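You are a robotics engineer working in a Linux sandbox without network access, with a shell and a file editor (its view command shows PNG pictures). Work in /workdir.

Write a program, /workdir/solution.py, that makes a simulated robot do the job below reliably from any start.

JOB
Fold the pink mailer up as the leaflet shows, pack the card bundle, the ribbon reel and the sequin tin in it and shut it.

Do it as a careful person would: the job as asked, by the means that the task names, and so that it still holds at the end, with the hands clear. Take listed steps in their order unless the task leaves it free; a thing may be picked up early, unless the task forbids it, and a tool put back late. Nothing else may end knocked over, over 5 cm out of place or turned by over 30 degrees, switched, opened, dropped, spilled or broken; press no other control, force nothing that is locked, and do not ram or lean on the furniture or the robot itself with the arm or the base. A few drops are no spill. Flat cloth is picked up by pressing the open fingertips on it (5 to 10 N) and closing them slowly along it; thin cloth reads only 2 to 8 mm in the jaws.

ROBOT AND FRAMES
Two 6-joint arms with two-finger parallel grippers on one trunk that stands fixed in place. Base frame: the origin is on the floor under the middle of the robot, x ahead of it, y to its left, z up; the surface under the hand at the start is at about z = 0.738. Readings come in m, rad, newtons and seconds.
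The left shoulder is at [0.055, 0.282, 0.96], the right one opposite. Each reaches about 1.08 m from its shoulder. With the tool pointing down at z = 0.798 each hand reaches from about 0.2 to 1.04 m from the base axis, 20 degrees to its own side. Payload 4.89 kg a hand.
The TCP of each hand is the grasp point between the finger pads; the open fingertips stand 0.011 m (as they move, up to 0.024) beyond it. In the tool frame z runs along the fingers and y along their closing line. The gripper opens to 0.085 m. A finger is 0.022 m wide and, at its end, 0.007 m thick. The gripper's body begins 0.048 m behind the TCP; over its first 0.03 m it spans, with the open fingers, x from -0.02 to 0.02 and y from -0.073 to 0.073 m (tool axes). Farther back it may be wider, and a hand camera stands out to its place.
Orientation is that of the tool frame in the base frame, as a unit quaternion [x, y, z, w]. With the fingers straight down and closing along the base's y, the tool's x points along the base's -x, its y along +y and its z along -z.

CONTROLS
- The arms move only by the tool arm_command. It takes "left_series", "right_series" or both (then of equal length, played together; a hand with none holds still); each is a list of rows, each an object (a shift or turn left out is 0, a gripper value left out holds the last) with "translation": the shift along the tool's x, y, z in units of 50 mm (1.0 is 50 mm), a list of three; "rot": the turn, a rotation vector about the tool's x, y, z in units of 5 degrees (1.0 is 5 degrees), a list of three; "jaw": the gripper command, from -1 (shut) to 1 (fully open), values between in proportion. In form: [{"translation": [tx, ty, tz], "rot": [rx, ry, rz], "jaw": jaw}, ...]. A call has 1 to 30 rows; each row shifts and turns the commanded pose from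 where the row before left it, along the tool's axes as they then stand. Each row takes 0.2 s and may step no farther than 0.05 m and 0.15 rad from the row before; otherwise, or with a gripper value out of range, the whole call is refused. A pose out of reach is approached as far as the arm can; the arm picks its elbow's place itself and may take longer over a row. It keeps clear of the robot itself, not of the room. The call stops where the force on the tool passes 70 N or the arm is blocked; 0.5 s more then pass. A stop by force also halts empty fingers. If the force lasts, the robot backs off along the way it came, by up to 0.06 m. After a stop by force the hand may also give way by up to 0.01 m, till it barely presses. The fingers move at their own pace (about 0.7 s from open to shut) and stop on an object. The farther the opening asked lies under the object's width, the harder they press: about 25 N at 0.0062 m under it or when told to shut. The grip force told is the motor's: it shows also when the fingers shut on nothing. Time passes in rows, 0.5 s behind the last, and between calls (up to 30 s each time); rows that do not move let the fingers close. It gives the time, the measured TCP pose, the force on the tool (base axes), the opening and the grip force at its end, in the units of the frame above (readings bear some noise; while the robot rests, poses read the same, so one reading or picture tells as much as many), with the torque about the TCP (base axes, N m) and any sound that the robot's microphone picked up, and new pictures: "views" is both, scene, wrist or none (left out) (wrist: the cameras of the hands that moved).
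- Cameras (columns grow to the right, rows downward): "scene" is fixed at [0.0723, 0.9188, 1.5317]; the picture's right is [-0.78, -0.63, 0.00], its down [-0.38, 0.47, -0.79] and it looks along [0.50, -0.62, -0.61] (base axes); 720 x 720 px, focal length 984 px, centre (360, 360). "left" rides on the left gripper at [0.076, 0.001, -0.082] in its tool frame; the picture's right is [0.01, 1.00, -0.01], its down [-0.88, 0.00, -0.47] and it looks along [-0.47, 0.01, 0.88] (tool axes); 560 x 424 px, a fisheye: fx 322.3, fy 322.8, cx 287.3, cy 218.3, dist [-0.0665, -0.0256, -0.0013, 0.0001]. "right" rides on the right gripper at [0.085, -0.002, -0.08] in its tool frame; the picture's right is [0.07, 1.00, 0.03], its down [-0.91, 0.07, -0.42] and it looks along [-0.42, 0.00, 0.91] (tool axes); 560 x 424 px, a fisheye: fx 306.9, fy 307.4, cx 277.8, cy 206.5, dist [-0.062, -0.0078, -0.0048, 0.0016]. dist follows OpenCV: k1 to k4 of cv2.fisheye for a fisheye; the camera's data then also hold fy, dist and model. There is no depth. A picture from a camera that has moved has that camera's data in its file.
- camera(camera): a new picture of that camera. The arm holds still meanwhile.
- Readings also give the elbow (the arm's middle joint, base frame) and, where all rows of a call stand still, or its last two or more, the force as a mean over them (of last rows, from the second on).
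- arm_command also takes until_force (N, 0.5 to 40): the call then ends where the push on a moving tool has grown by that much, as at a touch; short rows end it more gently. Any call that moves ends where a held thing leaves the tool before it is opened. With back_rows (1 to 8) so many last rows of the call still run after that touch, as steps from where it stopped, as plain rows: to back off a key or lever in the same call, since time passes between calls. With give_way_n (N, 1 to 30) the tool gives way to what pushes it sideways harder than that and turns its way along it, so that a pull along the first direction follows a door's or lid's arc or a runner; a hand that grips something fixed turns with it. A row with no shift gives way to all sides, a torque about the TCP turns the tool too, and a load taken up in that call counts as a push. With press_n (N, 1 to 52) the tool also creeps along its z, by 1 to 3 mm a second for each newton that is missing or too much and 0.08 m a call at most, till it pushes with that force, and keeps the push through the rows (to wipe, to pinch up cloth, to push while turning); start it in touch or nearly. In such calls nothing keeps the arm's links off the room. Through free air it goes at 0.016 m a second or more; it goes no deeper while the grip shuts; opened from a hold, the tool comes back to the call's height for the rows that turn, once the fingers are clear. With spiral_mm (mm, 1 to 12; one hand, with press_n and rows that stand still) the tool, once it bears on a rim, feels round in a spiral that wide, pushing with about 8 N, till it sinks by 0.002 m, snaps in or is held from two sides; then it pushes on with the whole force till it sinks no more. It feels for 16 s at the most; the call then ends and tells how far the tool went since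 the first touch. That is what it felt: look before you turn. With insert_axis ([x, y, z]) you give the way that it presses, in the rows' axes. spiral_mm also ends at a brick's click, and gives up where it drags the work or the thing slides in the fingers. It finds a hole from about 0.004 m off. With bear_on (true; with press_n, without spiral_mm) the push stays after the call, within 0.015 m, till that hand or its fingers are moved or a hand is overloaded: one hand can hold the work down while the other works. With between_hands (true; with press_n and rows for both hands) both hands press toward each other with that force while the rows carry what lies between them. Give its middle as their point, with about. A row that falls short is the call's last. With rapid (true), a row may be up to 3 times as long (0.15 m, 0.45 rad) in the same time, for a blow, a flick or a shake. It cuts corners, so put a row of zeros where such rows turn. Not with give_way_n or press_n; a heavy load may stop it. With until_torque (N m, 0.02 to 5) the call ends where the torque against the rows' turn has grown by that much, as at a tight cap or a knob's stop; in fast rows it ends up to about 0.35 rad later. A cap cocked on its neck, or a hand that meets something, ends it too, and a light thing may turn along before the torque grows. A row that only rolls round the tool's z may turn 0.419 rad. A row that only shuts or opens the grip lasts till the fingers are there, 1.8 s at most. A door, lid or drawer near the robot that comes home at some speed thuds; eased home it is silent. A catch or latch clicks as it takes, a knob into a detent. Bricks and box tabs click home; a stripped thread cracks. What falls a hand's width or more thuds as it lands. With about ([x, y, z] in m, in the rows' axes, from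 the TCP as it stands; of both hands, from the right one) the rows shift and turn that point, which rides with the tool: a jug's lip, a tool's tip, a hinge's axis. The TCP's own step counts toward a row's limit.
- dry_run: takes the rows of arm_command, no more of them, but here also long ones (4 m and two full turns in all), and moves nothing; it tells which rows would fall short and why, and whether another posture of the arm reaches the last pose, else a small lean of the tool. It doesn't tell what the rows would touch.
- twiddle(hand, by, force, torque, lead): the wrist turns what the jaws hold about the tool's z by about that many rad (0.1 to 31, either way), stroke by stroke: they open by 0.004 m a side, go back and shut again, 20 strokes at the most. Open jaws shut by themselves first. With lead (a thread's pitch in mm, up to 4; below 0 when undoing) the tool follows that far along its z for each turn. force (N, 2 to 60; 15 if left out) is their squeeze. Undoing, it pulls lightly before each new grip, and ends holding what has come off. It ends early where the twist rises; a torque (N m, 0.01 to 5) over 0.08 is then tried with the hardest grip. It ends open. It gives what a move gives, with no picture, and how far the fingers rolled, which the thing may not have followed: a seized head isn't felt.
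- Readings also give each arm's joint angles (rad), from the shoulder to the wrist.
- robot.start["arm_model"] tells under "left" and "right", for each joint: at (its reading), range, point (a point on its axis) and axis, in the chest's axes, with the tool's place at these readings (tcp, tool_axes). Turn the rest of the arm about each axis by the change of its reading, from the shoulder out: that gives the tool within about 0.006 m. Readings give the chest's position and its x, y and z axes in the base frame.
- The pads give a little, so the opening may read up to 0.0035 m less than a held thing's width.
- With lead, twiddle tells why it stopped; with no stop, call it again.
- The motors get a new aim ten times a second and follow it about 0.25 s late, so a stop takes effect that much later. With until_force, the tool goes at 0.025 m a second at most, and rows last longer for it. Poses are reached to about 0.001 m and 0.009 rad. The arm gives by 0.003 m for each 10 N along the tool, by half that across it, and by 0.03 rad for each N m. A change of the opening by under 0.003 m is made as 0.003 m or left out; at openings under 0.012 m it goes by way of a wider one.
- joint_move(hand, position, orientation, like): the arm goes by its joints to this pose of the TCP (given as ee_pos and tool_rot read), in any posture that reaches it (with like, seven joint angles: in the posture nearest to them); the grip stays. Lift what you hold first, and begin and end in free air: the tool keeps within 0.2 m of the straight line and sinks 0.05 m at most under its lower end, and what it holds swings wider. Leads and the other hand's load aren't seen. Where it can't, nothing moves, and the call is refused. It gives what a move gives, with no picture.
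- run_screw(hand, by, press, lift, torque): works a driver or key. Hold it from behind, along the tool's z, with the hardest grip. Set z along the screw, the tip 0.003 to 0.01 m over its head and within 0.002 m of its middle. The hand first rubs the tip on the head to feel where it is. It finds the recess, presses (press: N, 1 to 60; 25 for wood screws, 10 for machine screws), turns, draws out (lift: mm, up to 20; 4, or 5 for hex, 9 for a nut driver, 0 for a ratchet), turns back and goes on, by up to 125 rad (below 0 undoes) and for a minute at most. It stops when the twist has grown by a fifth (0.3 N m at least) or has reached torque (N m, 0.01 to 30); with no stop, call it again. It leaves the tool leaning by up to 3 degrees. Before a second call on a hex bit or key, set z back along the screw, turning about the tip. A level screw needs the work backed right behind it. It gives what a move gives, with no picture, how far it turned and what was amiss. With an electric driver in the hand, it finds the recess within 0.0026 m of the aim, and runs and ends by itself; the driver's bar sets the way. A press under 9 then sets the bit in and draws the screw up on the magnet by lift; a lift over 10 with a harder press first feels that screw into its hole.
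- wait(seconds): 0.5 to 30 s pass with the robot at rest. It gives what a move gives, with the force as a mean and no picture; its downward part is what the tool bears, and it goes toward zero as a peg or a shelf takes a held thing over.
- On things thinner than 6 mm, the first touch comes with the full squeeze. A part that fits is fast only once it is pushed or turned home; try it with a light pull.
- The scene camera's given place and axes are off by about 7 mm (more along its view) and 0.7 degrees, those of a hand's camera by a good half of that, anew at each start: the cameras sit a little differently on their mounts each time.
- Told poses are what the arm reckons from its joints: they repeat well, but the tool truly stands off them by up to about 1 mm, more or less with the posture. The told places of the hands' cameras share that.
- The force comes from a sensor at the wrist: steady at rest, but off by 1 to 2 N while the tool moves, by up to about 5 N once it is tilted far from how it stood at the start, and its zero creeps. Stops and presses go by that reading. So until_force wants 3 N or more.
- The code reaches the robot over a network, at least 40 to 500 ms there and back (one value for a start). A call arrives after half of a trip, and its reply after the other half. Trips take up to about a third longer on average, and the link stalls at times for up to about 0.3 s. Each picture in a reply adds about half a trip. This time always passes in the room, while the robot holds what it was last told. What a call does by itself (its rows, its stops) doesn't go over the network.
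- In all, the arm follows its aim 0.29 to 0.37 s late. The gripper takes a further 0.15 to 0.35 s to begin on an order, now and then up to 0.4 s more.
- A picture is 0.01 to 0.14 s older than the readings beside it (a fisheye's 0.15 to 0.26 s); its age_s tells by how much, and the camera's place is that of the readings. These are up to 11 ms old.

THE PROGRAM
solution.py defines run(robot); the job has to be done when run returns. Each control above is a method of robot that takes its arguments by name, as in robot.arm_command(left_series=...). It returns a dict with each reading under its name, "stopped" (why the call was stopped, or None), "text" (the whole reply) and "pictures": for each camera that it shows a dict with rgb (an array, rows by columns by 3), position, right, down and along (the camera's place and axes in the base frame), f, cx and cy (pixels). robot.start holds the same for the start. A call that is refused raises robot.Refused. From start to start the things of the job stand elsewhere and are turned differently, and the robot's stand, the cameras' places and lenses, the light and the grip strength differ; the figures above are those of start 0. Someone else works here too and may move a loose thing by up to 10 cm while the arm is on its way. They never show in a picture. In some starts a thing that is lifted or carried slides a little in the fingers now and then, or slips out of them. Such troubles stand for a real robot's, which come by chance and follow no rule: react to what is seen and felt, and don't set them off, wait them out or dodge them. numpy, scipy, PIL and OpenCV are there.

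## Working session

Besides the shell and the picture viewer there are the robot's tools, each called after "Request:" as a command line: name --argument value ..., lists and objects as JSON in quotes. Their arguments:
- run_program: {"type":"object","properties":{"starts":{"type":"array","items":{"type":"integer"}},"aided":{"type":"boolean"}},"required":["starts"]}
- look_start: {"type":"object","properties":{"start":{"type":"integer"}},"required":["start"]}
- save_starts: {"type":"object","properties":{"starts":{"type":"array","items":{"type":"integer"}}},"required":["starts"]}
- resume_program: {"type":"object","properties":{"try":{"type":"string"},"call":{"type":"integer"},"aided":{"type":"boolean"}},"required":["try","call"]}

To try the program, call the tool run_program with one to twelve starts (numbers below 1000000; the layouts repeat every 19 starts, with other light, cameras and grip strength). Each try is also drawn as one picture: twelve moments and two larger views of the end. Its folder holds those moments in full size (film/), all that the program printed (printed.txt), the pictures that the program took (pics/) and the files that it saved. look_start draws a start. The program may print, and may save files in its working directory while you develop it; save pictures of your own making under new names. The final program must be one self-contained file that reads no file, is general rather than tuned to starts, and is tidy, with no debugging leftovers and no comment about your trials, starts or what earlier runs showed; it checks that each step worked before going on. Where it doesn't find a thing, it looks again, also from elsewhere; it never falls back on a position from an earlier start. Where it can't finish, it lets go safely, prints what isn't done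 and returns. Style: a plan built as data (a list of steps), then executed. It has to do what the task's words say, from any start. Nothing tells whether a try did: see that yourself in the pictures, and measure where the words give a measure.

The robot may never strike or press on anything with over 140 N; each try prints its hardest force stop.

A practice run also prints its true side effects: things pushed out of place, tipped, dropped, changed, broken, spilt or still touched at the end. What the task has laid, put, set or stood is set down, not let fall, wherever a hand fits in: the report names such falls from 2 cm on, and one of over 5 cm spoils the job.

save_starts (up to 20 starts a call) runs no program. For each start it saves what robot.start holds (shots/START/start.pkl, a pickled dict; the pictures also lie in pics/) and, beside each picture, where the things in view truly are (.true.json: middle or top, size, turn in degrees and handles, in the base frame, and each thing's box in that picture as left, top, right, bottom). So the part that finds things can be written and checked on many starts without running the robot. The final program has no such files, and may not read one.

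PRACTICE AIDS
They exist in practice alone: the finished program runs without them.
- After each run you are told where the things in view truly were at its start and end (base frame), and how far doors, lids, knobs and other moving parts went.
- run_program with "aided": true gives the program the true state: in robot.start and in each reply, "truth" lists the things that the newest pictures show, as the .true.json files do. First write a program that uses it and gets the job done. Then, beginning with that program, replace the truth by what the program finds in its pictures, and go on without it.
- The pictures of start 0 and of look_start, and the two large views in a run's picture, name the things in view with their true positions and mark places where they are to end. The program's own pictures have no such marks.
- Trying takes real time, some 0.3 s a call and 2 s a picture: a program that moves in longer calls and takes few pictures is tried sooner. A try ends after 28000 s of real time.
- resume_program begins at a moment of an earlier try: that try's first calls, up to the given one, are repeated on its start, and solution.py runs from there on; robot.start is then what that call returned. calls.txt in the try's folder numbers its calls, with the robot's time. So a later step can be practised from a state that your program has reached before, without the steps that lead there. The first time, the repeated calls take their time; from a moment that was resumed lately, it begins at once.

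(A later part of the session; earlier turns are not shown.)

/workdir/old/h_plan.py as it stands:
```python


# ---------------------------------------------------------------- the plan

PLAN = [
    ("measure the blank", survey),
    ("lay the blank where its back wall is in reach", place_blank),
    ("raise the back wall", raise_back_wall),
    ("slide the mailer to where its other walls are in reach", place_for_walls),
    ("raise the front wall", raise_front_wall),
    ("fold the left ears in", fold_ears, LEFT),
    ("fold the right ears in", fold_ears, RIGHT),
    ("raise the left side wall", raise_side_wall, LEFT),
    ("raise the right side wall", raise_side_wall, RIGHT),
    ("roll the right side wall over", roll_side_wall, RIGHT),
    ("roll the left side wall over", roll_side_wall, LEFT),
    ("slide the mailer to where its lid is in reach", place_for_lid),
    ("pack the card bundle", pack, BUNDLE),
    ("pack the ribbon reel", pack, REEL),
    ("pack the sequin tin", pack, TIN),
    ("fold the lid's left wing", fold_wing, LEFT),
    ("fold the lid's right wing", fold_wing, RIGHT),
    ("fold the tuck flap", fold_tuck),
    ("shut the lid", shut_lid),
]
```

```bash
cd /workdir && cat src/g_place.py src/h_plan.py; cat dev/build.py dev/hooks.py
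```

```text
# ------------------------------------------------------ placing the mailer

ENOUGH = 0.02       # room to spare that is worth sliding the mailer for
ELBOW_ROOM = 0.5    # the arms are cramped with the mailer nearer than this to their bases
TRAY_REACH = 0.08   # the gifts' tray ends within this distance of their middles


def part_way(start, goal, share):
    """The mailer on its way from start to goal. It goes sideways first, and ahead and round later."""
    origin = start.origin + (goal.origin - start.origin) * (share ** 2, 1 - (1 - share) ** 2, 0)
    return replace(start, origin=origin, yaw=start.yaw + wrapped(goal.yaw - start.yaw) * share ** 2)


def sliding(job, side, goal):
    """The poses of a hand that goes along just over a side panel while the mailer moves to where goal lies."""
    arms, mailer = job.arms, job.mailer
    if mailer.rolled(side):
        spot = [-0.02, side * mailer.ear_line, mailer.height + 0.012]
    else:
        spot = [-0.01, side * (mailer.length / 2 + 0.045), BOARD + 0.012]
    places = [part_way(mailer, goal, share) for share in np.linspace(0, 1, 13)]
    home, out = places[8].axes.T @ arms.homeward(side, places[8].world(spot)), side * V
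    return arms.easiest(side, ([place.pose(spot, tool_axes(home, way, 18)) for place in places]
                               for way in (out + home, home, out, out - home)))


def slide(job, goal):
    """Presses a hand on each side panel and slides the mailer to where goal lies."""
    arms, paths = job.arms, {side: sliding(job, side, goal) for side in HAND}
    approach(job, {side: path[0] for side, path in paths.items()})
    for side in HAND:
        if not arms.feel(side, -UP * 0.02, 4):
            raise Failed("a hand found nothing to press on")
    arms.move({side: [pose.shifted(arms.aim[side].at - path[0].at - UP * 0.003) for pose in path]
               for side, path in paths.items()}, step=0.008)
    job.mailer = replace(job.mailer, origin=goal.origin, yaw=goal.yaw)
    review(job)


def seek_room(job, spare, shifts, yaws):
    """Slides the mailer by one of these shifts and to one of these yaws, no more than it takes to have room to spare."""
    mailer, tops = job.mailer, np.array([gift.top for gift in job.gifts.values()])
    closest = min(TRAY_REACH, *mailer.distances(tops)) - 0.002

    def effort(place):
        return np.hypot(np.linalg.norm(place.origin - mailer.origin), 0.001 * (place.yaw - mailer.yaw))

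    def merit(place):
        if any(part_way(mailer, place, share).distances(tops).min() < closest for share in (0.25, 0.5, 0.75, 1)):
            return -np.inf
        return min(spare(replace(job, mailer=place)), *(job.arms.slack(side, sliding(job, side, place)) for side in HAND))

    best, most = mailer, -np.inf
    for place in sorted((replace(mailer, origin=mailer.origin + shift, yaw=yaw) for shift, yaw in product(shifts, yaws)),
                        key=effort):
        found = merit(place)
        if found > most + 0.004:
            best, most = place, found
        if most >= ENOUGH - 0.004:
            break
    for _ in range(3 if effort(best) > 0.002 else 0):
        slide(job, best)
        if spare(job) > min(0, most - 0.01):
            break


def from_gifts(job):
    """The level direction from the gifts to the mailer."""
    return unit((job.mailer.origin - np.mean([gift.top for gift in job.gifts.values()], axis=0)) * (1, 1, 0))


def room_for_walls(job):
    mailer = replace(job.mailer, folds={FRONT: 72, BACK: 80})
    spare = [np.hypot(*(mailer.origin - base)[:2]) - ELBOW_ROOM for base in job.arms.base.values()]
    for side in HAND:
        spare.append(room(job, side, [
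            *ear_sweep(mailer, ("back ear", side))[::4], *ear_sweep(mailer, ("front ear", side))[::4],
            bracing(mailer, side), front_grip(mailer, side), side_grip(mailer, side, 0),
            lifting(mailer, ("outer", side), side * V * (mailer.side_end + 0.03), 5, 35)]))
    return min(spare)


def room_to_finish(job):
    job = replace(job, mailer=replace(job.mailer, folds={BACK: 88}))
    poses = {side: [*wing_sweep(job.mailer, side, 165)[::3], *tuck_grips(job, side, [0])] for side in HAND}
    poses[job.gift_side] += [setting_pose(job, name) for name in job.gifts]
    return min(job.arms.slack(side, [pose.shifted(UP * 0.04) for pose in poses[side]]) for side in HAND)


def place_blank(job):
    """The flat blank is wide, so it is hardly shifted."""
    shifts = np.outer((0, 0.02, 0.04, 0.06), V * np.sign(from_gifts(job)[1]))
    seek_room(job, lambda placed: share_back_wall(placed)[2], shifts, np.linspace(np.clip(job.mailer.yaw, -5, 45), 0, 4))


def place_for_walls(job):
    """With its lid off the table the mailer can move back. It hardly moves toward the table's near edge."""
    shifts = [U * ahead + V * np.sign(from_gifts(job)[1]) * aside
              for ahead, aside in product(np.arange(-0.04, 0.17, 0.02), np.arange(0, 0.15, 0.02))]
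    seek_room(job, room_for_walls, shifts, np.linspace(np.clip(job.mailer.yaw, 0, 30), 3, 3))


def place_for_lid(job):
    """The mailer is small now, and the table surely goes on toward the gifts."""
    shifts = np.outer(np.arange(0, 0.11, 0.02), -from_gifts(job))
    seek_room(job, room_to_finish, shifts, np.linspace(np.clip(job.mailer.yaw, -8, 12), 0, 3))


# ---------------------------------------------------------------- the plan

class Step(NamedTuple):
    what: str
    act: Callable
    args: tuple = ()
    folds: dict = {}    # {panel: (the angle at which it should rest afterward, the least that will do)}


def ears(side):
    return {(kind, side): (88, 70) for kind in ("back ear", "front ear")}


PLAN = [
    Step("find and measure the blank and the gifts", survey),
    Step("lay the blank where its back wall is in reach", place_blank),
    Step("raise the back wall", raise_back_wall, (), {BACK: (75, 55)}),
    Step("slide the mailer to where its other walls are in reach", place_for_walls),
    Step("raise the front wall", raise_front_wall, (), {FRONT: (72, 55)}),
    Step("fold the left ears in", fold_ears, (LEFT,), ears(LEFT)),
    Step("fold the right ears in", fold_ears, (RIGHT,), ears(RIGHT)),
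    Step("raise the left side wall", raise_side_wall, (LEFT,), {("outer", LEFT): (52, 38)}),
    Step("raise the right side wall", raise_side_wall, (RIGHT,), {("outer", RIGHT): (52, 38)}),
    Step("roll the right side wall over", roll_side_wall, (RIGHT,), {("outer", RIGHT): (90, 70)}),
    Step("roll the left side wall over", roll_side_wall, (LEFT,), {("outer", LEFT): (90, 70)}),
    Step("slide the mailer to where its lid is in reach", place_for_lid),
    Step("pack the card bundle", pack, (BUNDLE,)),
    Step("pack the ribbon reel", pack, (REEL,)),
    Step("pack the sequin tin", pack, (TIN,)),
    Step("fold the lid's left wing", fold_wing, (LEFT,), {("wing", LEFT): (95, 85)}),
    Step("fold the lid's right wing", fold_wing, (RIGHT,), {("wing", RIGHT): (95, 85)}),
    Step("fold the tuck flap", fold_tuck, (), {TUCK: (50, 33)}),
    Step("shut the lid", shut_lid, (), {LID: (91, 88), TUCK: (90, 60)}),
]
ATTEMPTS = 4


def attempt(job, step):
    """Does a step once, and looks at what came of it."""
    try:
        step.act(job, *step.args)
        job.mailer.folds.update({panel: usual for panel, (usual, _) in step.folds.items()})
    except Failed:
        let_go(job)
        raise
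    finally:
        if job.mailer:
            review(job, list(step.folds))
    for panel, (_, least) in step.folds.items():
        if job.mailer.folds[panel] < least:
            raise Failed(f"the {panel[0]} panel stands at only {job.mailer.folds[panel]:.0f} degrees")


def carry_out(job, step):
    """Gives whether a step got done."""
    for _ in range(ATTEMPTS):
        try:
            attempt(job, step)
            return True
        except Failed as trouble:
            print(f"Could not {step.what}: {trouble}")
    return False


def run(robot):
    job = Job(Arms(robot), {name: Camera(picture) for name, picture in robot.start["pictures"].items()})
    for number, step in enumerate(PLAN):
        if not carry_out(job, step):
            print("Not done: " + "; ".join(step.what for step in PLAN[number:]) + ".")
            return
    print("The mailer is folded, packed and shut.")
#!/usr/bin/env python3
"""build.py final | build.py 'steps' [run call]"""
import sys,glob,os
os.chdir('/workdir')
src=''.join(open(f).read() for f in sorted(glob.glob('src/*.py')))
if sys.argv[1]!='final':
    state,n0=None,0
    if len(sys.argv)>2:
        n0=int(sys.argv[3]); state=open(glob.glob(f'runs/{sys.argv[2]}*/**/state_{n0}.txt',recursive=True)[0]).read()
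    src+=f"\nATTEMPTS={os.environ.get('N','ATTEMPTS')}"+open('dev/hooks.py').read()+(open('dev/extra.py').read() if os.path.exists('dev/extra.py') else '')+f"\ndef run(robot):\n    return dev_run(robot,[{sys.argv[1]}],{state!r},{n0})\n"
compile(src,'solution.py','exec'); open('solution.py','w').write(src)


# ===== development hooks =====
import builtins, time as _time, pickle as _pickle, base64 as _b64, traceback as _tb, sys as _sys
def log(*a):
    with open('log.txt','a') as f: builtins.print(*a,file=f)
class Spy:
    def __init__(s,robot,n0):
        s.r=robot; s.start=robot.start; s.Refused=robot.Refused; s.n=n0; s.T={}; s.job=None; s.old={}; s.note(robot.start); s.verbose=True; s.step=''
    def note(s,r):
        new={t['name'].replace('pink mailer','').strip():t for t in r.get('truth',[])}
        s.T.update(new)
        if s.job and s.job.mailer:
            for w,sg in (('back',1),('front',-1)):
                ax=[s.job.mailer.axes.T@new[k]['axis'] for k in ('left '+w+' ear','right '+w+' ear') if k in new]
                if w+' wall' not in new and ax and w+' wall' in s.T:
                    a=sum(x*np.sign(x[2]+1e-9) for x in ax); s.T[w+' wall']=dict(s.T[w+' wall'],now=float(np.degrees(np.arctan2(a[2],sg*a[0])))%180 if a[2]>.05 else 0)
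    def joints(s,every=False):
        ab={'front wall':'F','back wall':'B','lid':'lid','tuck flap':'tuck'}
        for sd in ('left','right'):
            for k,v in (('front ear','fe'),('back ear','be'),('outer wall','o'),('wall top','t'),('inner wall','i'),('lid wing','w')): ab[sd+' '+k]=sd[0].upper()+v
        out=[]
        for k,v in ab.items():
            if k in s.T and (abs(s.T[k]['now']-s.old.get(k,0))>=1.5 or every and abs(s.T[k]['now'])>1): out.append(f"{v}={s.T[k]['now']:.0f}"); s.old[k]=s.T[k]['now']
        if '' in s.T and s.job and s.job.mailer:
            m=s.T['']; M=s.job.mailer; d=M.local(m['centre'])*1000; st=np.array([*d,wrapped(m['yaw']+90-M.yaw),m['tilt']])
            if every or np.abs(st-s.old.get('',0)).max()>1.3: out.append(f"|box({d[0]:.0f},{d[1]:.0f},{d[2]:.0f}) y{st[3]:.0f} t{m['tilt']}"); s.old['']=st
        return ' '.join(out)
    def __getattr__(s,name):
        f=getattr(s.r,name)
        def call(**k):
            r=f(**k); s.n+=1; s.note(r)
            if r.get('pictures'):
                with open('seen.txt','a') as g: builtins.print(_b64.b64encode(_pickle.dumps(dict(n=s.n,step=s.step,model=freeze(s.job.mailer),T=s.T,fresh=[t['name'] for t in r.get('truth',[])],open={h:r.get(h+'_opening') for h in HAND.values()}))).decode(),file=g)
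            fr=_sys._getframe(1)
            while 'self' in fr.f_locals: fr=fr.f_back
            o=f"{s.n} {fr.f_code.co_name[:12]}:{fr.f_lineno-fr.f_code.co_firstlineno} "
            for sd,h in HAND.items():
                if (h+'_series' in k or name=='wait') and s.job and s.job.mailer:
                    A=s.job.mailer.axes; F=A.T@r[h+'_ft_force']; e=A.T@(r[h+'_ee_pos']-s.job.arms.aim[sd].at)*1000
                    o+=f"{h[0]}"+(f" F({F[0]:.0f},{F[1]:.0f},{F[2]:.0f})" if np.abs(F).max()>1.8 else '')+(f" e({e[0]:.0f},{e[1]:.0f},{e[2]:.0f})" if np.abs(e).max()>1.5 else '')+(f" o{r[h+'_opening']*1000:.1f}" if r[h+'_opening']>0.0002 else '')+"; "
                elif s.job and s.job.mailer and name!='camera' and np.abs(r[h+'_ft_force']).max()>6:
                    A=s.job.mailer.axes; F=A.T@r[h+'_ft_force']; d=A.T@np.subtract(r[h+'_ee_pos'],s.job.arms.reply[h+'_ee_pos'])*1000
                    if np.abs(F-s.old.get(h,0)).max()>2.5 or np.abs(d).max()>1: o+=f"[{h[0]} F({F[0]:.0f},{F[1]:.0f},{F[2]:.0f})"+(f" d({d[0]:.0f},{d[1]:.0f},{d[2]:.0f})" if np.abs(d).max()>1 else '')+"] "; s.old[h]=F
            extra=[l for l in r['text'].split('\n') if l and not l.startswith(('time','left_','right_','chest','left joints','right joints')) and 'picture' not in l and 'camera' not in l]
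            extra=['touch' if 'as much as was asked' in e else 'LEFT-TOOL' if 'left the tool' in e else e[:130] for e in extra]
            if s.verbose or [e for e in extra if e!='touch']: log(o+s.joints(),*extra)
            return r
        return call
def snap(job,*cams):
    for c in cams or ('scene',): job.arms.robot.camera(camera=c)
NAMES={FRONT:'front wall',BACK:'back wall',LID:'lid',TUCK:'tuck flap',**{(k,sd):h+' '+n for sd,h in HAND.items() for k,n in (('front ear','front ear'),('back ear','back ear'),('outer','outer wall'),('rim','wall top'),('inner','inner wall'),('wing','lid wing'))}}
def watch(spy):
    G=globals(); _measure,_fit,_has_moved,_fit_gift,_let_go,_attempt=measure,fit_mailer,has_moved,fit_gift,let_go,attempt; last={}
    def w_fit(*a,**k):
        r=_fit(*a,**k); last['n']=r[1]
        if k.get('survey') and '' in spy.T: log('  survey',r[1],np.round(1000*np.subtract([r[0].length,r[0].width],spy.T['']['size'][:2]),1))
        return r
    def w_measure(m,views,worked=()):
        f=_measure(m,views,worked); T=spy.T
        log('  seen',last['n'],*([f"{NAMES[p]}={f.folds[p]:.0f}/{T.get(NAMES[p],{}).get('now',np.nan):.0f}" for p in f.folds if p in worked or NAMES[p] in T and abs(T[NAMES[p]]['now']-f.folds[p])>6 and f.springy(p)] if f else ['NONE']))
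        return f
    def w_moved(m,views):
        for k in GIFTS:
            p=spy.job.arms.pose(spy.job.gift_side)
            if k in spy.step: log('  inhand',np.round(1000*(spy.T[k]['centre']-p.at)@p.axes),spy.T[k].get('tilt'))
        f=settle(m,views); d=np.linalg.norm(f.origin-m.origin); q=overlap(m,views)/max(1,overlap(f,views))
        if q<.9: log(f'  moved? {d*1000:.0f}mm {q:.2f}')
        return _has_moved(m,views) if d>.008 else False
    def w_gift(g,*a):
        f=_fit_gift(g,*a); t=spy.T.get(g.name)
        log('  gift',g.name,f and t and np.round(1000*np.array([*(f.top-t['centre'])[:2],f.width-t['size'][1]]),1)); return f
    def w_let_go(job):
        log('TROUBLE',repr(_sys.exc_info()[1]),spy.joints(True),gift_log(job)); snap(job,'scene','left','right'); _let_go(job)
    def w_attempt(job,step):
        spy.step=step.act.__name__+str(step.args); log('==',step.act.__name__,*step.args,f"t={job.arms.reply['time']:.0f} call={spy.n}",spy.joints(True),gift_log(job))
        try: _attempt(job,step)
        except Failed as e: log('FAILED',spy.step,f'call={spy.n}',str(e)[:100]); raise
        finally: save_state(job)
    G.update(measure=w_measure,fit_mailer=w_fit,has_moved=w_moved,fit_gift=w_gift,let_go=w_let_go,attempt=w_attempt)
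def gift_log(job):
    T=job.arms.robot.T
    return ' '.join(f"{k[:4]}{np.round(job.mailer.local(T[k]['centre'])*1000).astype(int).tolist()}t{T[k].get('tilt')}" for k in (BUNDLE,REEL,TIN) if k in T and job.mailer and abs(job.mailer.local(T[k]['centre'])[1])<.15)
def P(a,b=None): return PLAN[a:b]
def dev_run(robot,steps,state=None,n0=0,verbose=True):
    spy=Spy(robot,n0); spy.verbose=verbose; job=Job(Arms(spy),{} if state else {k:Camera(p) for k,p in robot.start['pictures'].items()}); spy.job=job; t0=_time.time(); watch(spy)
    if state:
        d=_pickle.loads(_b64.b64decode(state)); job.arms.aim={k:Pose(*v) for k,v in d.pop('aim').items()}
        spy.T={**d.pop('T'),**spy.T}
        for k,v in d.items(): setattr(job,k,thaw(v))
    ok=False
    try: ok=all(carry_out(job,step if isinstance(step,Step) else Step('x',step[0],step[1:])) for step in steps)
    except Exception: log('FAILED CRASH',_tb.format_exc())
    log('== end','DONE' if ok else 'GAVE UP',f"t={job.arms.reply['time']:.0f} real={_time.time()-t0:.0f} call={spy.n}",spy.joints(True),gift_log(job))
    return job
def save_state(job):
    spy=job.arms.robot; d={k:freeze(v) for k,v in vars(job).items() if k!='arms'}; d['T']=spy.T
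    d['aim']={k:tuple(v) for k,v in job.arms.aim.items()}
    open(f'state_{spy.n}.txt','w').write(_b64.b64encode(_pickle.dumps(d)).decode())
def freeze(v):
    if isinstance(v,(Mailer,Gift,Camera)): return ('@',type(v).__name__,{k:freeze(x) for k,x in vars(v).items()})
    if isinstance(v,dict): return {k:freeze(x) for k,x in v.items()}
    if isinstance(v,list): return [freeze(x) for x in v]
    return v
def thaw(v):
    if isinstance(v,tuple) and len(v)==3 and isinstance(v[0],str) and v[0]=='@':
        o=object.__new__(globals()[v[1]]); vars(o).update({k:thaw(x) for k,x in v[2].items()}); return o
    if isinstance(v,dict): return {k:thaw(x) for k,x in v.items()}
    if isinstance(v,list): return [thaw(x) for x in v]
    return v
```

```bash
cd /workdir && cat src/c_vision.py src/c_visiongifts.py
```

```text
# ------------------------------------------------------------------ vision

BLACK = 0.3     # the robot's fingers are darker than this share of the table's light
COARSE = 3      # the rough search looks at every third pixel


class Camera:
    """What is learnt about a camera: the table's tint in its pictures, and how it sits off its told place."""

    def __init__(self, picture):
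        self.mount = np.zeros(6)    # a shift and a turn in the camera's axes
        log = np.log(smoothed(picture) + 8).reshape(-1, 3)
        tints = (log - log[:, 1:2])[log[:, 1] > np.percentile(log[:, 1], 60)]
        self.white = np.median(tints, axis=0)
        for _ in range(3):
            off = abs(tints - self.white).max(axis=1)
            self.white = np.median(tints[off <= np.median(off)], axis=0)


def smoothed(picture):
    return cv2.GaussianBlur(np.asarray(picture["rgb"], np.float32), (0, 0), 0.7)


class View:
    """A picture, with maps of its colours. Red and blue are told against green."""

    def __init__(self, picture, camera):
        self.picture, self.mount, rgb = picture, camera.mount, smoothed(picture)
        self.light = rgb.max(axis=2) / np.percentile(rgb.max(axis=2), 85)
        red, self.green, blue = np.moveaxis(np.log(rgb + 8) - camera.white, 2, 0)
        self.red, self.blue = red - self.green, blue - self.green
        self.pink = self.red + self.blue
        card = (self.red > 0.13) & (self.blue > -0.13) & (self.blue < 0.12 + 0.4 * self.red) & (self.light > 0.15)
        self.votes = np.where(card, 1.0, -1.0 * (self.light > BLACK))[::COARSE, ::COARSE].copy()

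    @property
    def placing(self):
        told = np.column_stack([self.picture[name] for name in ("right", "down", "along")])
        return self.picture["position"] + told @ self.mount[:3], told @ Rotation.from_rotvec(self.mount[3:]).as_matrix()

    def pixels(self, points):
        lens, (eye, axes) = self.picture, self.placing
        rays = (points - eye) @ axes
        across = np.hypot(rays[..., 0], rays[..., 1]) + 1e-9
        angle = np.minimum(np.arctan2(across, rays[..., 2]), 1.3)
        if lens.get("model") == "fisheye":
            radius = angle * np.polyval([*lens["dist"][::-1], 1], angle ** 2)
        else:
            radius = np.tan(angle)
        focal = lens["f"], lens.get("fy", lens["f"])
        return (radius / across)[..., None] * rays[..., :2] * focal + (lens["cx"], lens["cy"])

    @staticmethod
    def sample(image, pixels):
        return ndimage.map_coordinates(image, [pixels[..., 1], pixels[..., 0]], order=1)


def rims(mailer):
    """Points round each panel, in the mailer's frame."""
    outlines = [mailer.folded(panel, mailer.outline(panel)) for panel in PANELS]
    return [np.linspace(corners, np.roll(corners, -1, axis=0), 3, endpoint=False, axis=1).reshape(-1, 3)
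            for corners in outlines]


def overlap(mailer, views, outlines=None):
    """By how much the pink pixels outnumber the others where the mailer would show."""
    outlines, total = outlines or rims(mailer), 0.0
    points, ends = mailer.world(np.vstack(outlines)), np.cumsum([0] + [len(outline) for outline in outlines])
    for view in views:
        pixels, covered = (view.pixels(points) * 16 / COARSE).astype(np.int32), np.zeros(view.votes.shape, np.uint8)
        for first, last in zip(ends, ends[1:]):
            cv2.fillPoly(covered, [pixels[first:last]], 1, shift=4)
        total += view.votes[covered.view(bool)].sum()
    return total


def moved(mailer, x=0.0, y=0.0, yaw=0.0, folds=()):
    """The mailer shifted and turned by so much, with these (panel, angle) added to its folds."""
    folds = {panel: float(np.clip(mailer.folds.get(panel, 0) + by, -10, 125)) for panel, by in folds}
    return replace(mailer, origin=mailer.origin + (x, y, 0), yaw=mailer.yaw + yaw, folds={**mailer.folds, **folds})


def settle(mailer, views, loose=()):
    """Shifts the mailer and turns its loose panels in ever smaller strides while that covers more pink."""
    best = overlap(mailer, views)
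    for stride in (28, 16, 8, 4, 2):
        changes = [change for by in (stride, -stride) for change in (
            {"x": by * 0.002}, {"y": by * 0.002}, {"yaw": by}, *({"folds": [(panel, 2 * by)]} for panel in loose),
            *({"folds": [(panel, 2 * by), (mailer.hinge(panel)[0], -by)]}
              for panel in loose if mailer.hinge(panel)[0] in loose))]
        improved = True
        while improved:
            score, number = max((overlap(moved(mailer, **change), views), number) for number, change in enumerate(changes))
            improved = score > best + 0.003 * abs(best)
            if improved:
                best, mailer = score, moved(mailer, **changes[number])
    return mailer


def search(mailer, views):
    """Looks for the mailer, folded as it is, all over the table in front of the robot."""
    outlines = rims(mailer)
    places = [replace(mailer, origin=np.array([x, y, mailer.origin[2]]), yaw=yaw)
              for x, y, yaw in product(np.arange(0.3, 0.95, 0.07), np.arange(-0.49, 0.5, 0.07), range(-180, 180, 30))]
    places.sort(key=lambda place: -overlap(place, views, outlines))
    return max((settle(place, views) for place in places[:12]), key=lambda place: overlap(place, views, outlines))


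def has_moved(mailer, views):
    """Whether the views show the mailer clearly off its place."""
    found = settle(mailer, views)
    return np.linalg.norm(found.origin - mailer.origin) > 0.015 and overlap(mailer, views) < 0.8 * overlap(found, views)


def card_depths(mailer, eye, points, without=False):
    """Where each ray from the eye first meets the mailer, without one panel, as a share of the way to its point."""
    eye, rays = mailer.local(eye), mailer.local(points) - mailer.local(eye)
    nearest = np.full(len(rays), np.inf)
    for panel in set(PANELS) - {without}:
        axes, shift = mailer.placing(panel)
        start, ways, corners = (eye - shift) @ axes, rays @ axes, mailer.outline(panel)
        depth = (BOARD / 2 - start[2]) / (ways[:, 2] + 1e-12)
        hits = start + depth[:, None] * ways
        sides = np.cross(np.roll(corners, -1, axis=0) - corners, hits[:, None] - corners)[..., 2]
        met = ((sides > 0).all(axis=1) | (sides < 0).all(axis=1)) & (depth > 0) & (depth < nearest)
        nearest[met] = depth[met]
    return nearest


def edge_points(mailer, marks):
    """Places marks, each (panel's number, edge's number, share of that edge, face), in the base frame.

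    Gives the points and the directions of their edges.
    """
    points, ways = np.zeros((2, len(marks), 3))
    for number in np.unique(marks[:, 0]).astype(int):
        rows = marks[:, 0] == number
        corners, edges = mailer.outline(PANELS[number]), marks[rows, 1].astype(int)
        axes, shift = mailer.placing(PANELS[number])
        along = corners[edges] - corners[edges - 1]
        flat = corners[edges - 1] + marks[rows, 2:3] * along + marks[rows, 3:] * UP * BOARD / 2
        points[rows], ways[rows] = flat @ axes.T + shift, along @ axes.T
    return mailer.world(points), ways @ mailer.axes.T


def silhouette(mailer, eye):
    """Marks on those edges that the eye sees against the room, and for each the way off the card."""
    marks = []
    for number, panel in enumerate(PANELS):
        (axes, shift), corners = mailer.placing(panel), mailer.outline(panel)
        face = np.sign((mailer.local(eye) - shift) @ axes[:, 2]) / 2
        for edge, span in enumerate(np.linalg.norm(corners - np.roll(corners, 1, axis=0), axis=1)):
            count = int(span / 0.007)
            marks += [(number, edge, (index + 0.5) / count, face) for index in range(count)]
    marks = np.array(marks)
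    points, ways = edge_points(mailer, marks)
    off = np.cross(ways, points - eye)
    off /= np.linalg.norm(off, axis=1, keepdims=True)
    card = np.array([card_depths(mailer, eye, points + by * off) < np.inf for by in (-0.009, -0.003, 0.003, 0.009)])
    sense = (card[0] & card[1] & ~card[2] & ~card[3]).astype(int) - (~card[0] & ~card[1] & card[2] & card[3])
    return marks[sense != 0], (off * sense[:, None])[sense != 0]


def find_drops(view, image, points, off, reach, darkest):
    """Looks, so far to both sides of an outline, for where an image falls off, away from what is darker than darkest.

    Gives which points found an edge, its pixels, and the directions of the search.
    """
    pixels = view.pixels(points)
    normals = view.pixels(points + 0.001 * off) - pixels
    scale = np.linalg.norm(normals, axis=1, keepdims=True) + 1e-9
    normals, limits = normals / scale, np.clip(scale * reach * 1000, 3, 60)
    steps = np.arange(-limits.max() - 4, limits.max() + 4, 0.5)
    lines = pixels[:, None] + steps[:, None] * normals[:, None]
    drop = -8 * ndimage.gaussian_filter1d(view.sample(image, lines), 2.5, axis=1, order=1)
    drop *= ndimage.minimum_filter1d(view.sample(view.light, lines) > darkest, 15, axis=1) * (abs(steps) <= limits)
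    best = np.argmax(drop * (1 - 0.3 * abs(steps) / limits), axis=1)
    peak = np.maximum(drop, 0) ** 4 * (abs(steps - steps[best, None]) < 2.2)
    found = drop[np.arange(len(best)), best] > 0.1
    shifts = peak[found] @ steps / peak[found].sum(axis=1)
    return found, pixels[found] + shifts[:, None] * normals[found], normals[found]


def match_edges(mailer, view, reach):
    """As find_drops, for where the pink ends round the mailer. The points are told by their marks."""
    marks, off = silhouette(mailer, view.placing[0])
    found, pixels, normals = find_drops(view, view.pink, edge_points(mailer, marks)[0], off, reach, BLACK)
    return marks[found], pixels, normals


def softened(misses):
    """Misses for a least-squares fit, with the large ones counting less."""
    return np.sign(misses) * np.sqrt(np.log1p(misses ** 2))


def fit_mailer(mailer, views, reaches, loose=(), survey=False):
    """Moves the mailer, and turns its loose panels, until its silhouette matches the views.

    A survey also finds its sizes, the table's height and the cameras' mounts.
    Gives the mailer and the number of marks that agree.
    """
    mounts = list({id(view.mount): view.mount for view in views}.values()) if survey else []
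    guess = np.concatenate([mailer.origin[:2], [mailer.yaw], [mailer.folds.get(panel, 0) for panel in loose]])
    spread = np.array([0.03, 0.03, 10] + [8] * len(loose))
    if survey:
        guess = np.concatenate([guess, [mailer.origin[2], mailer.length, mailer.width, mailer.height], *mounts])
        spread = np.concatenate([spread, [0.01] * 4, ([0.003] * 3 + [0.007] * 3) * len(mounts)])

    def built(changes):
        (x, y, yaw), angles, rest = np.split(guess + changes * spread, [3, 3 + len(loose)])
        trial = replace(mailer, origin=np.array([x, y, mailer.origin[2]]), yaw=yaw,
                        folds={**mailer.folds, **dict(zip(loose, angles))})
        if survey:
            trial.origin[2], trial.length, trial.width, trial.height = rest[:4]
            for mount, values in zip(mounts, rest[4:].reshape(-1, 6)):
                mount[:] = values
        return trial

    def misses(changes, matches):
        marks, pixels, normals = map(np.concatenate, zip(*matches))
        points = np.split(edge_points(built(changes), marks)[0], np.cumsum([len(match[0]) for match in matches]))
        seen = np.concatenate([view.pixels(its_points) for view, its_points in zip(views, points)])
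        return ((seen - pixels) * normals).sum(axis=1)

    def costs(changes, matches, blur):
        return np.concatenate([softened(misses(changes, matches) / blur), changes])

    changes = np.zeros(len(guess))
    for reach in reaches:
        matches = [match_edges(built(changes), view, reach) for view in views]
        changes = least_squares(costs, changes, args=(matches, 200 * reach), max_nfev=12).x
    agreeing = int((abs(misses(changes, matches)) < 1.5).sum())
    return built(changes), agreeing


def scan_fold(mailer, views, panel):
    """The angle at which the cut edges of a panel lie on the strongest edges in the views, also against other card."""
    corners, angles, strengths = mailer.outline(panel), np.arange(-9, 121, 1.5), []
    marks = np.array([(PANELS.index(panel), edge, share, 0) for edge in range(1, len(corners))
                      for share in np.arange(0.1, 1, 0.005 / np.linalg.norm(corners[edge] - corners[edge - 1]))])
    points, ways = np.concatenate([edge_points(replace(mailer, folds={**mailer.folds, panel: angle}), marks)
                                   for angle in angles], axis=1)
    for view in views:
        eye, pixels = view.placing[0], view.pixels(points)
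        along = view.pixels(points + 0.01 * ways) - pixels
        across = along[:, ::-1] * (1, -1) / np.linalg.norm(along, axis=1, keepdims=True)
        lines = pixels + np.arange(-2, 3)[:, None, None] * across
        shown = (view.sample(view.light, lines).max(axis=0) > BLACK) & (card_depths(mailer, eye, points, panel) > 0.99)
        strengths.append(np.where(shown, np.minimum(np.ptp(view.sample(view.green, lines), axis=0), 0.3), 0.1))
    return angles[np.reshape(strengths, (len(views), len(angles), -1)).sum(axis=(0, 2)).argmax()]


def measure(mailer, views, worked=()):
    """The mailer as the views show it, or None. The worked panels may stand far from where they are expected."""
    flaps = [panel for panel in PANELS if panel and panel[0] in ("front ear", "back ear", "wing")]
    walls = [panel for panel in PANELS if panel not in flaps and (panel in worked or mailer.springy(panel))]
    guesses = [mailer, settle(mailer, views, [panel for panel in worked if panel in walls])]
    guesses += [replace(mailer, folds={**mailer.folds, **dict.fromkeys(worked, 0)})] if worked else []
    fits = [fit_mailer(guess, views, (0.015, 0.007, 0.003), walls) for guess in guesses]
    mailer, agreeing = max(fits, key=lambda fit: fit[1] + 10 * (fit is fits[0]))
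    for panel in worked:
        if panel in flaps or panel == LID and mailer.folds[LID] > 80:
            mailer.folds[panel] = scan_fold(mailer, views, panel)
    return mailer if agreeing > 250 else None


CELL = 0.002    # the grid on which the table is searched for gifts
USUAL_SIZE = {BUNDLE: (0.085, 0.055), REEL: (0.05, 0.05), TIN: (0.046, 0.046)}


def features(name, yaw):
    """How a gift looks from above: (map, weights of the cells round its middle, mean that the map has there)."""
    x, y = np.mgrid[-30:31, -30:31] * CELL
    radius, (along, across) = np.hypot(x, y), np.tensordot(turn(UP, -yaw)[:2, :2], [x, y], 1)
    band, near, far = ((abs(across) < 0.02) & (abs(along - middle) < 0.009) for middle in (0, -0.027, 0.027))
    frame = abs(np.maximum(abs(along) - 0.05, abs(across) - 0.035)) < 0.003
    radial, lengthwise = np.exp(-2j * np.arctan2(y, x)), np.exp(-2j * np.radians(yaw))
    return {
        TIN: [("teal", radius < 0.02, 0.7), ("not teal", abs(radius - 0.033) < 0.004, 0.8),
              ("edges", (abs(radius - 0.023) < 0.002) * radial, 0.7)],
        REEL: [("dark", radius < 0.003, 1), ("pale", abs(radius - 0.014) < 0.006, 0.85),
               ("edges", (abs(radius - 0.005) < 0.0015) * radial, 0.8), ("edges", (abs(radius - 0.025) < 0.002) * radial, 0.7)],
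        BUNDLE: [("pink", near | far, 0.9), ("pale", band, 0.85),
                 *(("red", pane / pane.sum() - other / other.sum(), 0.03) for pane, other in ((near, band), (far, band), (near | far, frame))),
                 ("edges", (abs(abs(across) - 0.027) < 0.002) * (abs(along) < 0.036) * -lengthwise, 0.7),
                 ("edges", (abs(abs(along) - 0.041) < 0.004) * (abs(across) < 0.02) * lengthwise, 0.6)],
    }[name]


def feature_maps(view, grid):
    """The colours at the points of a level grid, and its edges as complex numbers with twice their normals' angles."""
    pixels = view.pixels(grid)
    red, green, blue, light = (view.sample(image, pixels) for image in (view.red, view.green, view.blue, view.light))
    shade = cv2.blur(cv2.dilate(green, np.ones((9, 9))), (5, 5)) - green
    teal, pink = (red < -0.25) & (abs(blue) < 0.22), (red > 0) & (red + blue > -0.08) & (blue < red) & (light > BLACK)
    pale = (abs(red) < 0.16) & (abs(blue + 0.1) < 0.15) & (shade < 0.3) & (light > 0.5)
    slopes = np.array([np.dot(np.dstack(np.gradient(image)), (1, 1j)) ** 2 for image in (green, 2 * red, 2 * blue)])
    return {"teal": teal, "not teal": ~teal, "pink": pink, "pale": pale, "dark": shade > 0.35, "red": np.clip(red, -0.1, 0.25),
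            "edges": slopes.sum(axis=0) / (abs(slopes).sum(axis=0) + 0.001)}


def likeness(maps, name, yaw):
    """How much each cell looks like a gift's middle, from 0 to about 1."""
    shares = [signal.fftconvolve(maps[kind], weights[::-1, ::-1] / abs(weights).sum(), "same").real / mean
              for kind, weights, mean in features(name, yaw)]
    return np.prod(np.interp(shares, (0.3, 1, 1.5), (0, 1, 1.05)), axis=0)


def spot_gifts(names, views, middle, reach):
    """Those of the named gifts that the views show with their tops level with a point and within reach of it."""
    grid = middle + np.dstack(np.mgrid[-reach:reach:CELL, -reach:reach:CELL, :1])
    maps, gifts = [feature_maps(view, grid) for view in views], {}
    for name in names:
        yaws = range(0, 180, 15) if name == BUNDLE else [None]
        each = np.array([[cv2.blur(cv2.dilate(likeness(seen, name, yaw or 0), np.ones((3, 3))), (3, 3)) for yaw in yaws]
                         for seen in maps], np.float32)
        scores = each.max(axis=0) + 0.1 * each.sum(axis=0)
        turned, row, column = np.unravel_index(scores.argmax(), scores.shape)
        if scores.max() > 0.45:
            gifts[name] = Gift(name, grid[row, column], *USUAL_SIZE[name], yaws[turned])
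    return gifts


def gift_outline(gift):
    """Points on the edge of a disc's top, or of the bundle's pink panes, and the way off it at each."""
    if gift.yaw is None:
        off = np.array([toward(angle) for angle in range(0, 360, 6)])
        return gift.top + off * gift.width / 2, off
    half = np.array([gift.length / 2 - 0.003, gift.width / 2 - 0.003, 0])
    quarter = [((1, share, 0), U) for share in np.linspace(0.1, 0.8, 7)] + [((share, 1, 0), V) for share in np.linspace(0.5, 0.9, 8)]
    points, off = np.concatenate([np.array(quarter) * (*signs, 0) for signs in product((-1, 1), repeat=2)]).swapaxes(0, 1)
    return gift.top + points * half @ turn(UP, gift.yaw).T, off @ turn(UP, gift.yaw).T


def fit_gift(gift, view, reaches, doubt):
    """Moves a gift, and changes its size by about doubt, till its outline matches a view. Gives None if it does not."""
    image = view.green / 2 + {BUNDLE: view.blue, REEL: -view.blue, TIN: -view.red}[gift.name]

    def built(changes):
        x, y, yaw, length, width = changes * (0.01, 0.01, 15, 1.5 * doubt, doubt)
        return replace(gift, top=gift.top + (x, y, 0), length=gift.length + length, width=gift.width + width,
                       yaw=None if gift.yaw is None else gift.yaw + yaw)

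    def misses(changes, found, pixels, normals):
        return ((view.pixels(gift_outline(built(changes))[0][found]) - pixels) * normals).sum(axis=1)

    def costs(changes, match, blur):
        return np.concatenate([softened(misses(changes, *match) / blur), changes])

    changes = np.zeros(5)
    for reach in reaches:
        match = find_drops(view, image, *gift_outline(built(changes)), reach, 0)
        changes = least_squares(costs, changes, args=(match, 600 * reach), max_nfev=20).x
    return built(changes) if (abs(misses(changes, *match)) < 2).sum() > 35 else None
```

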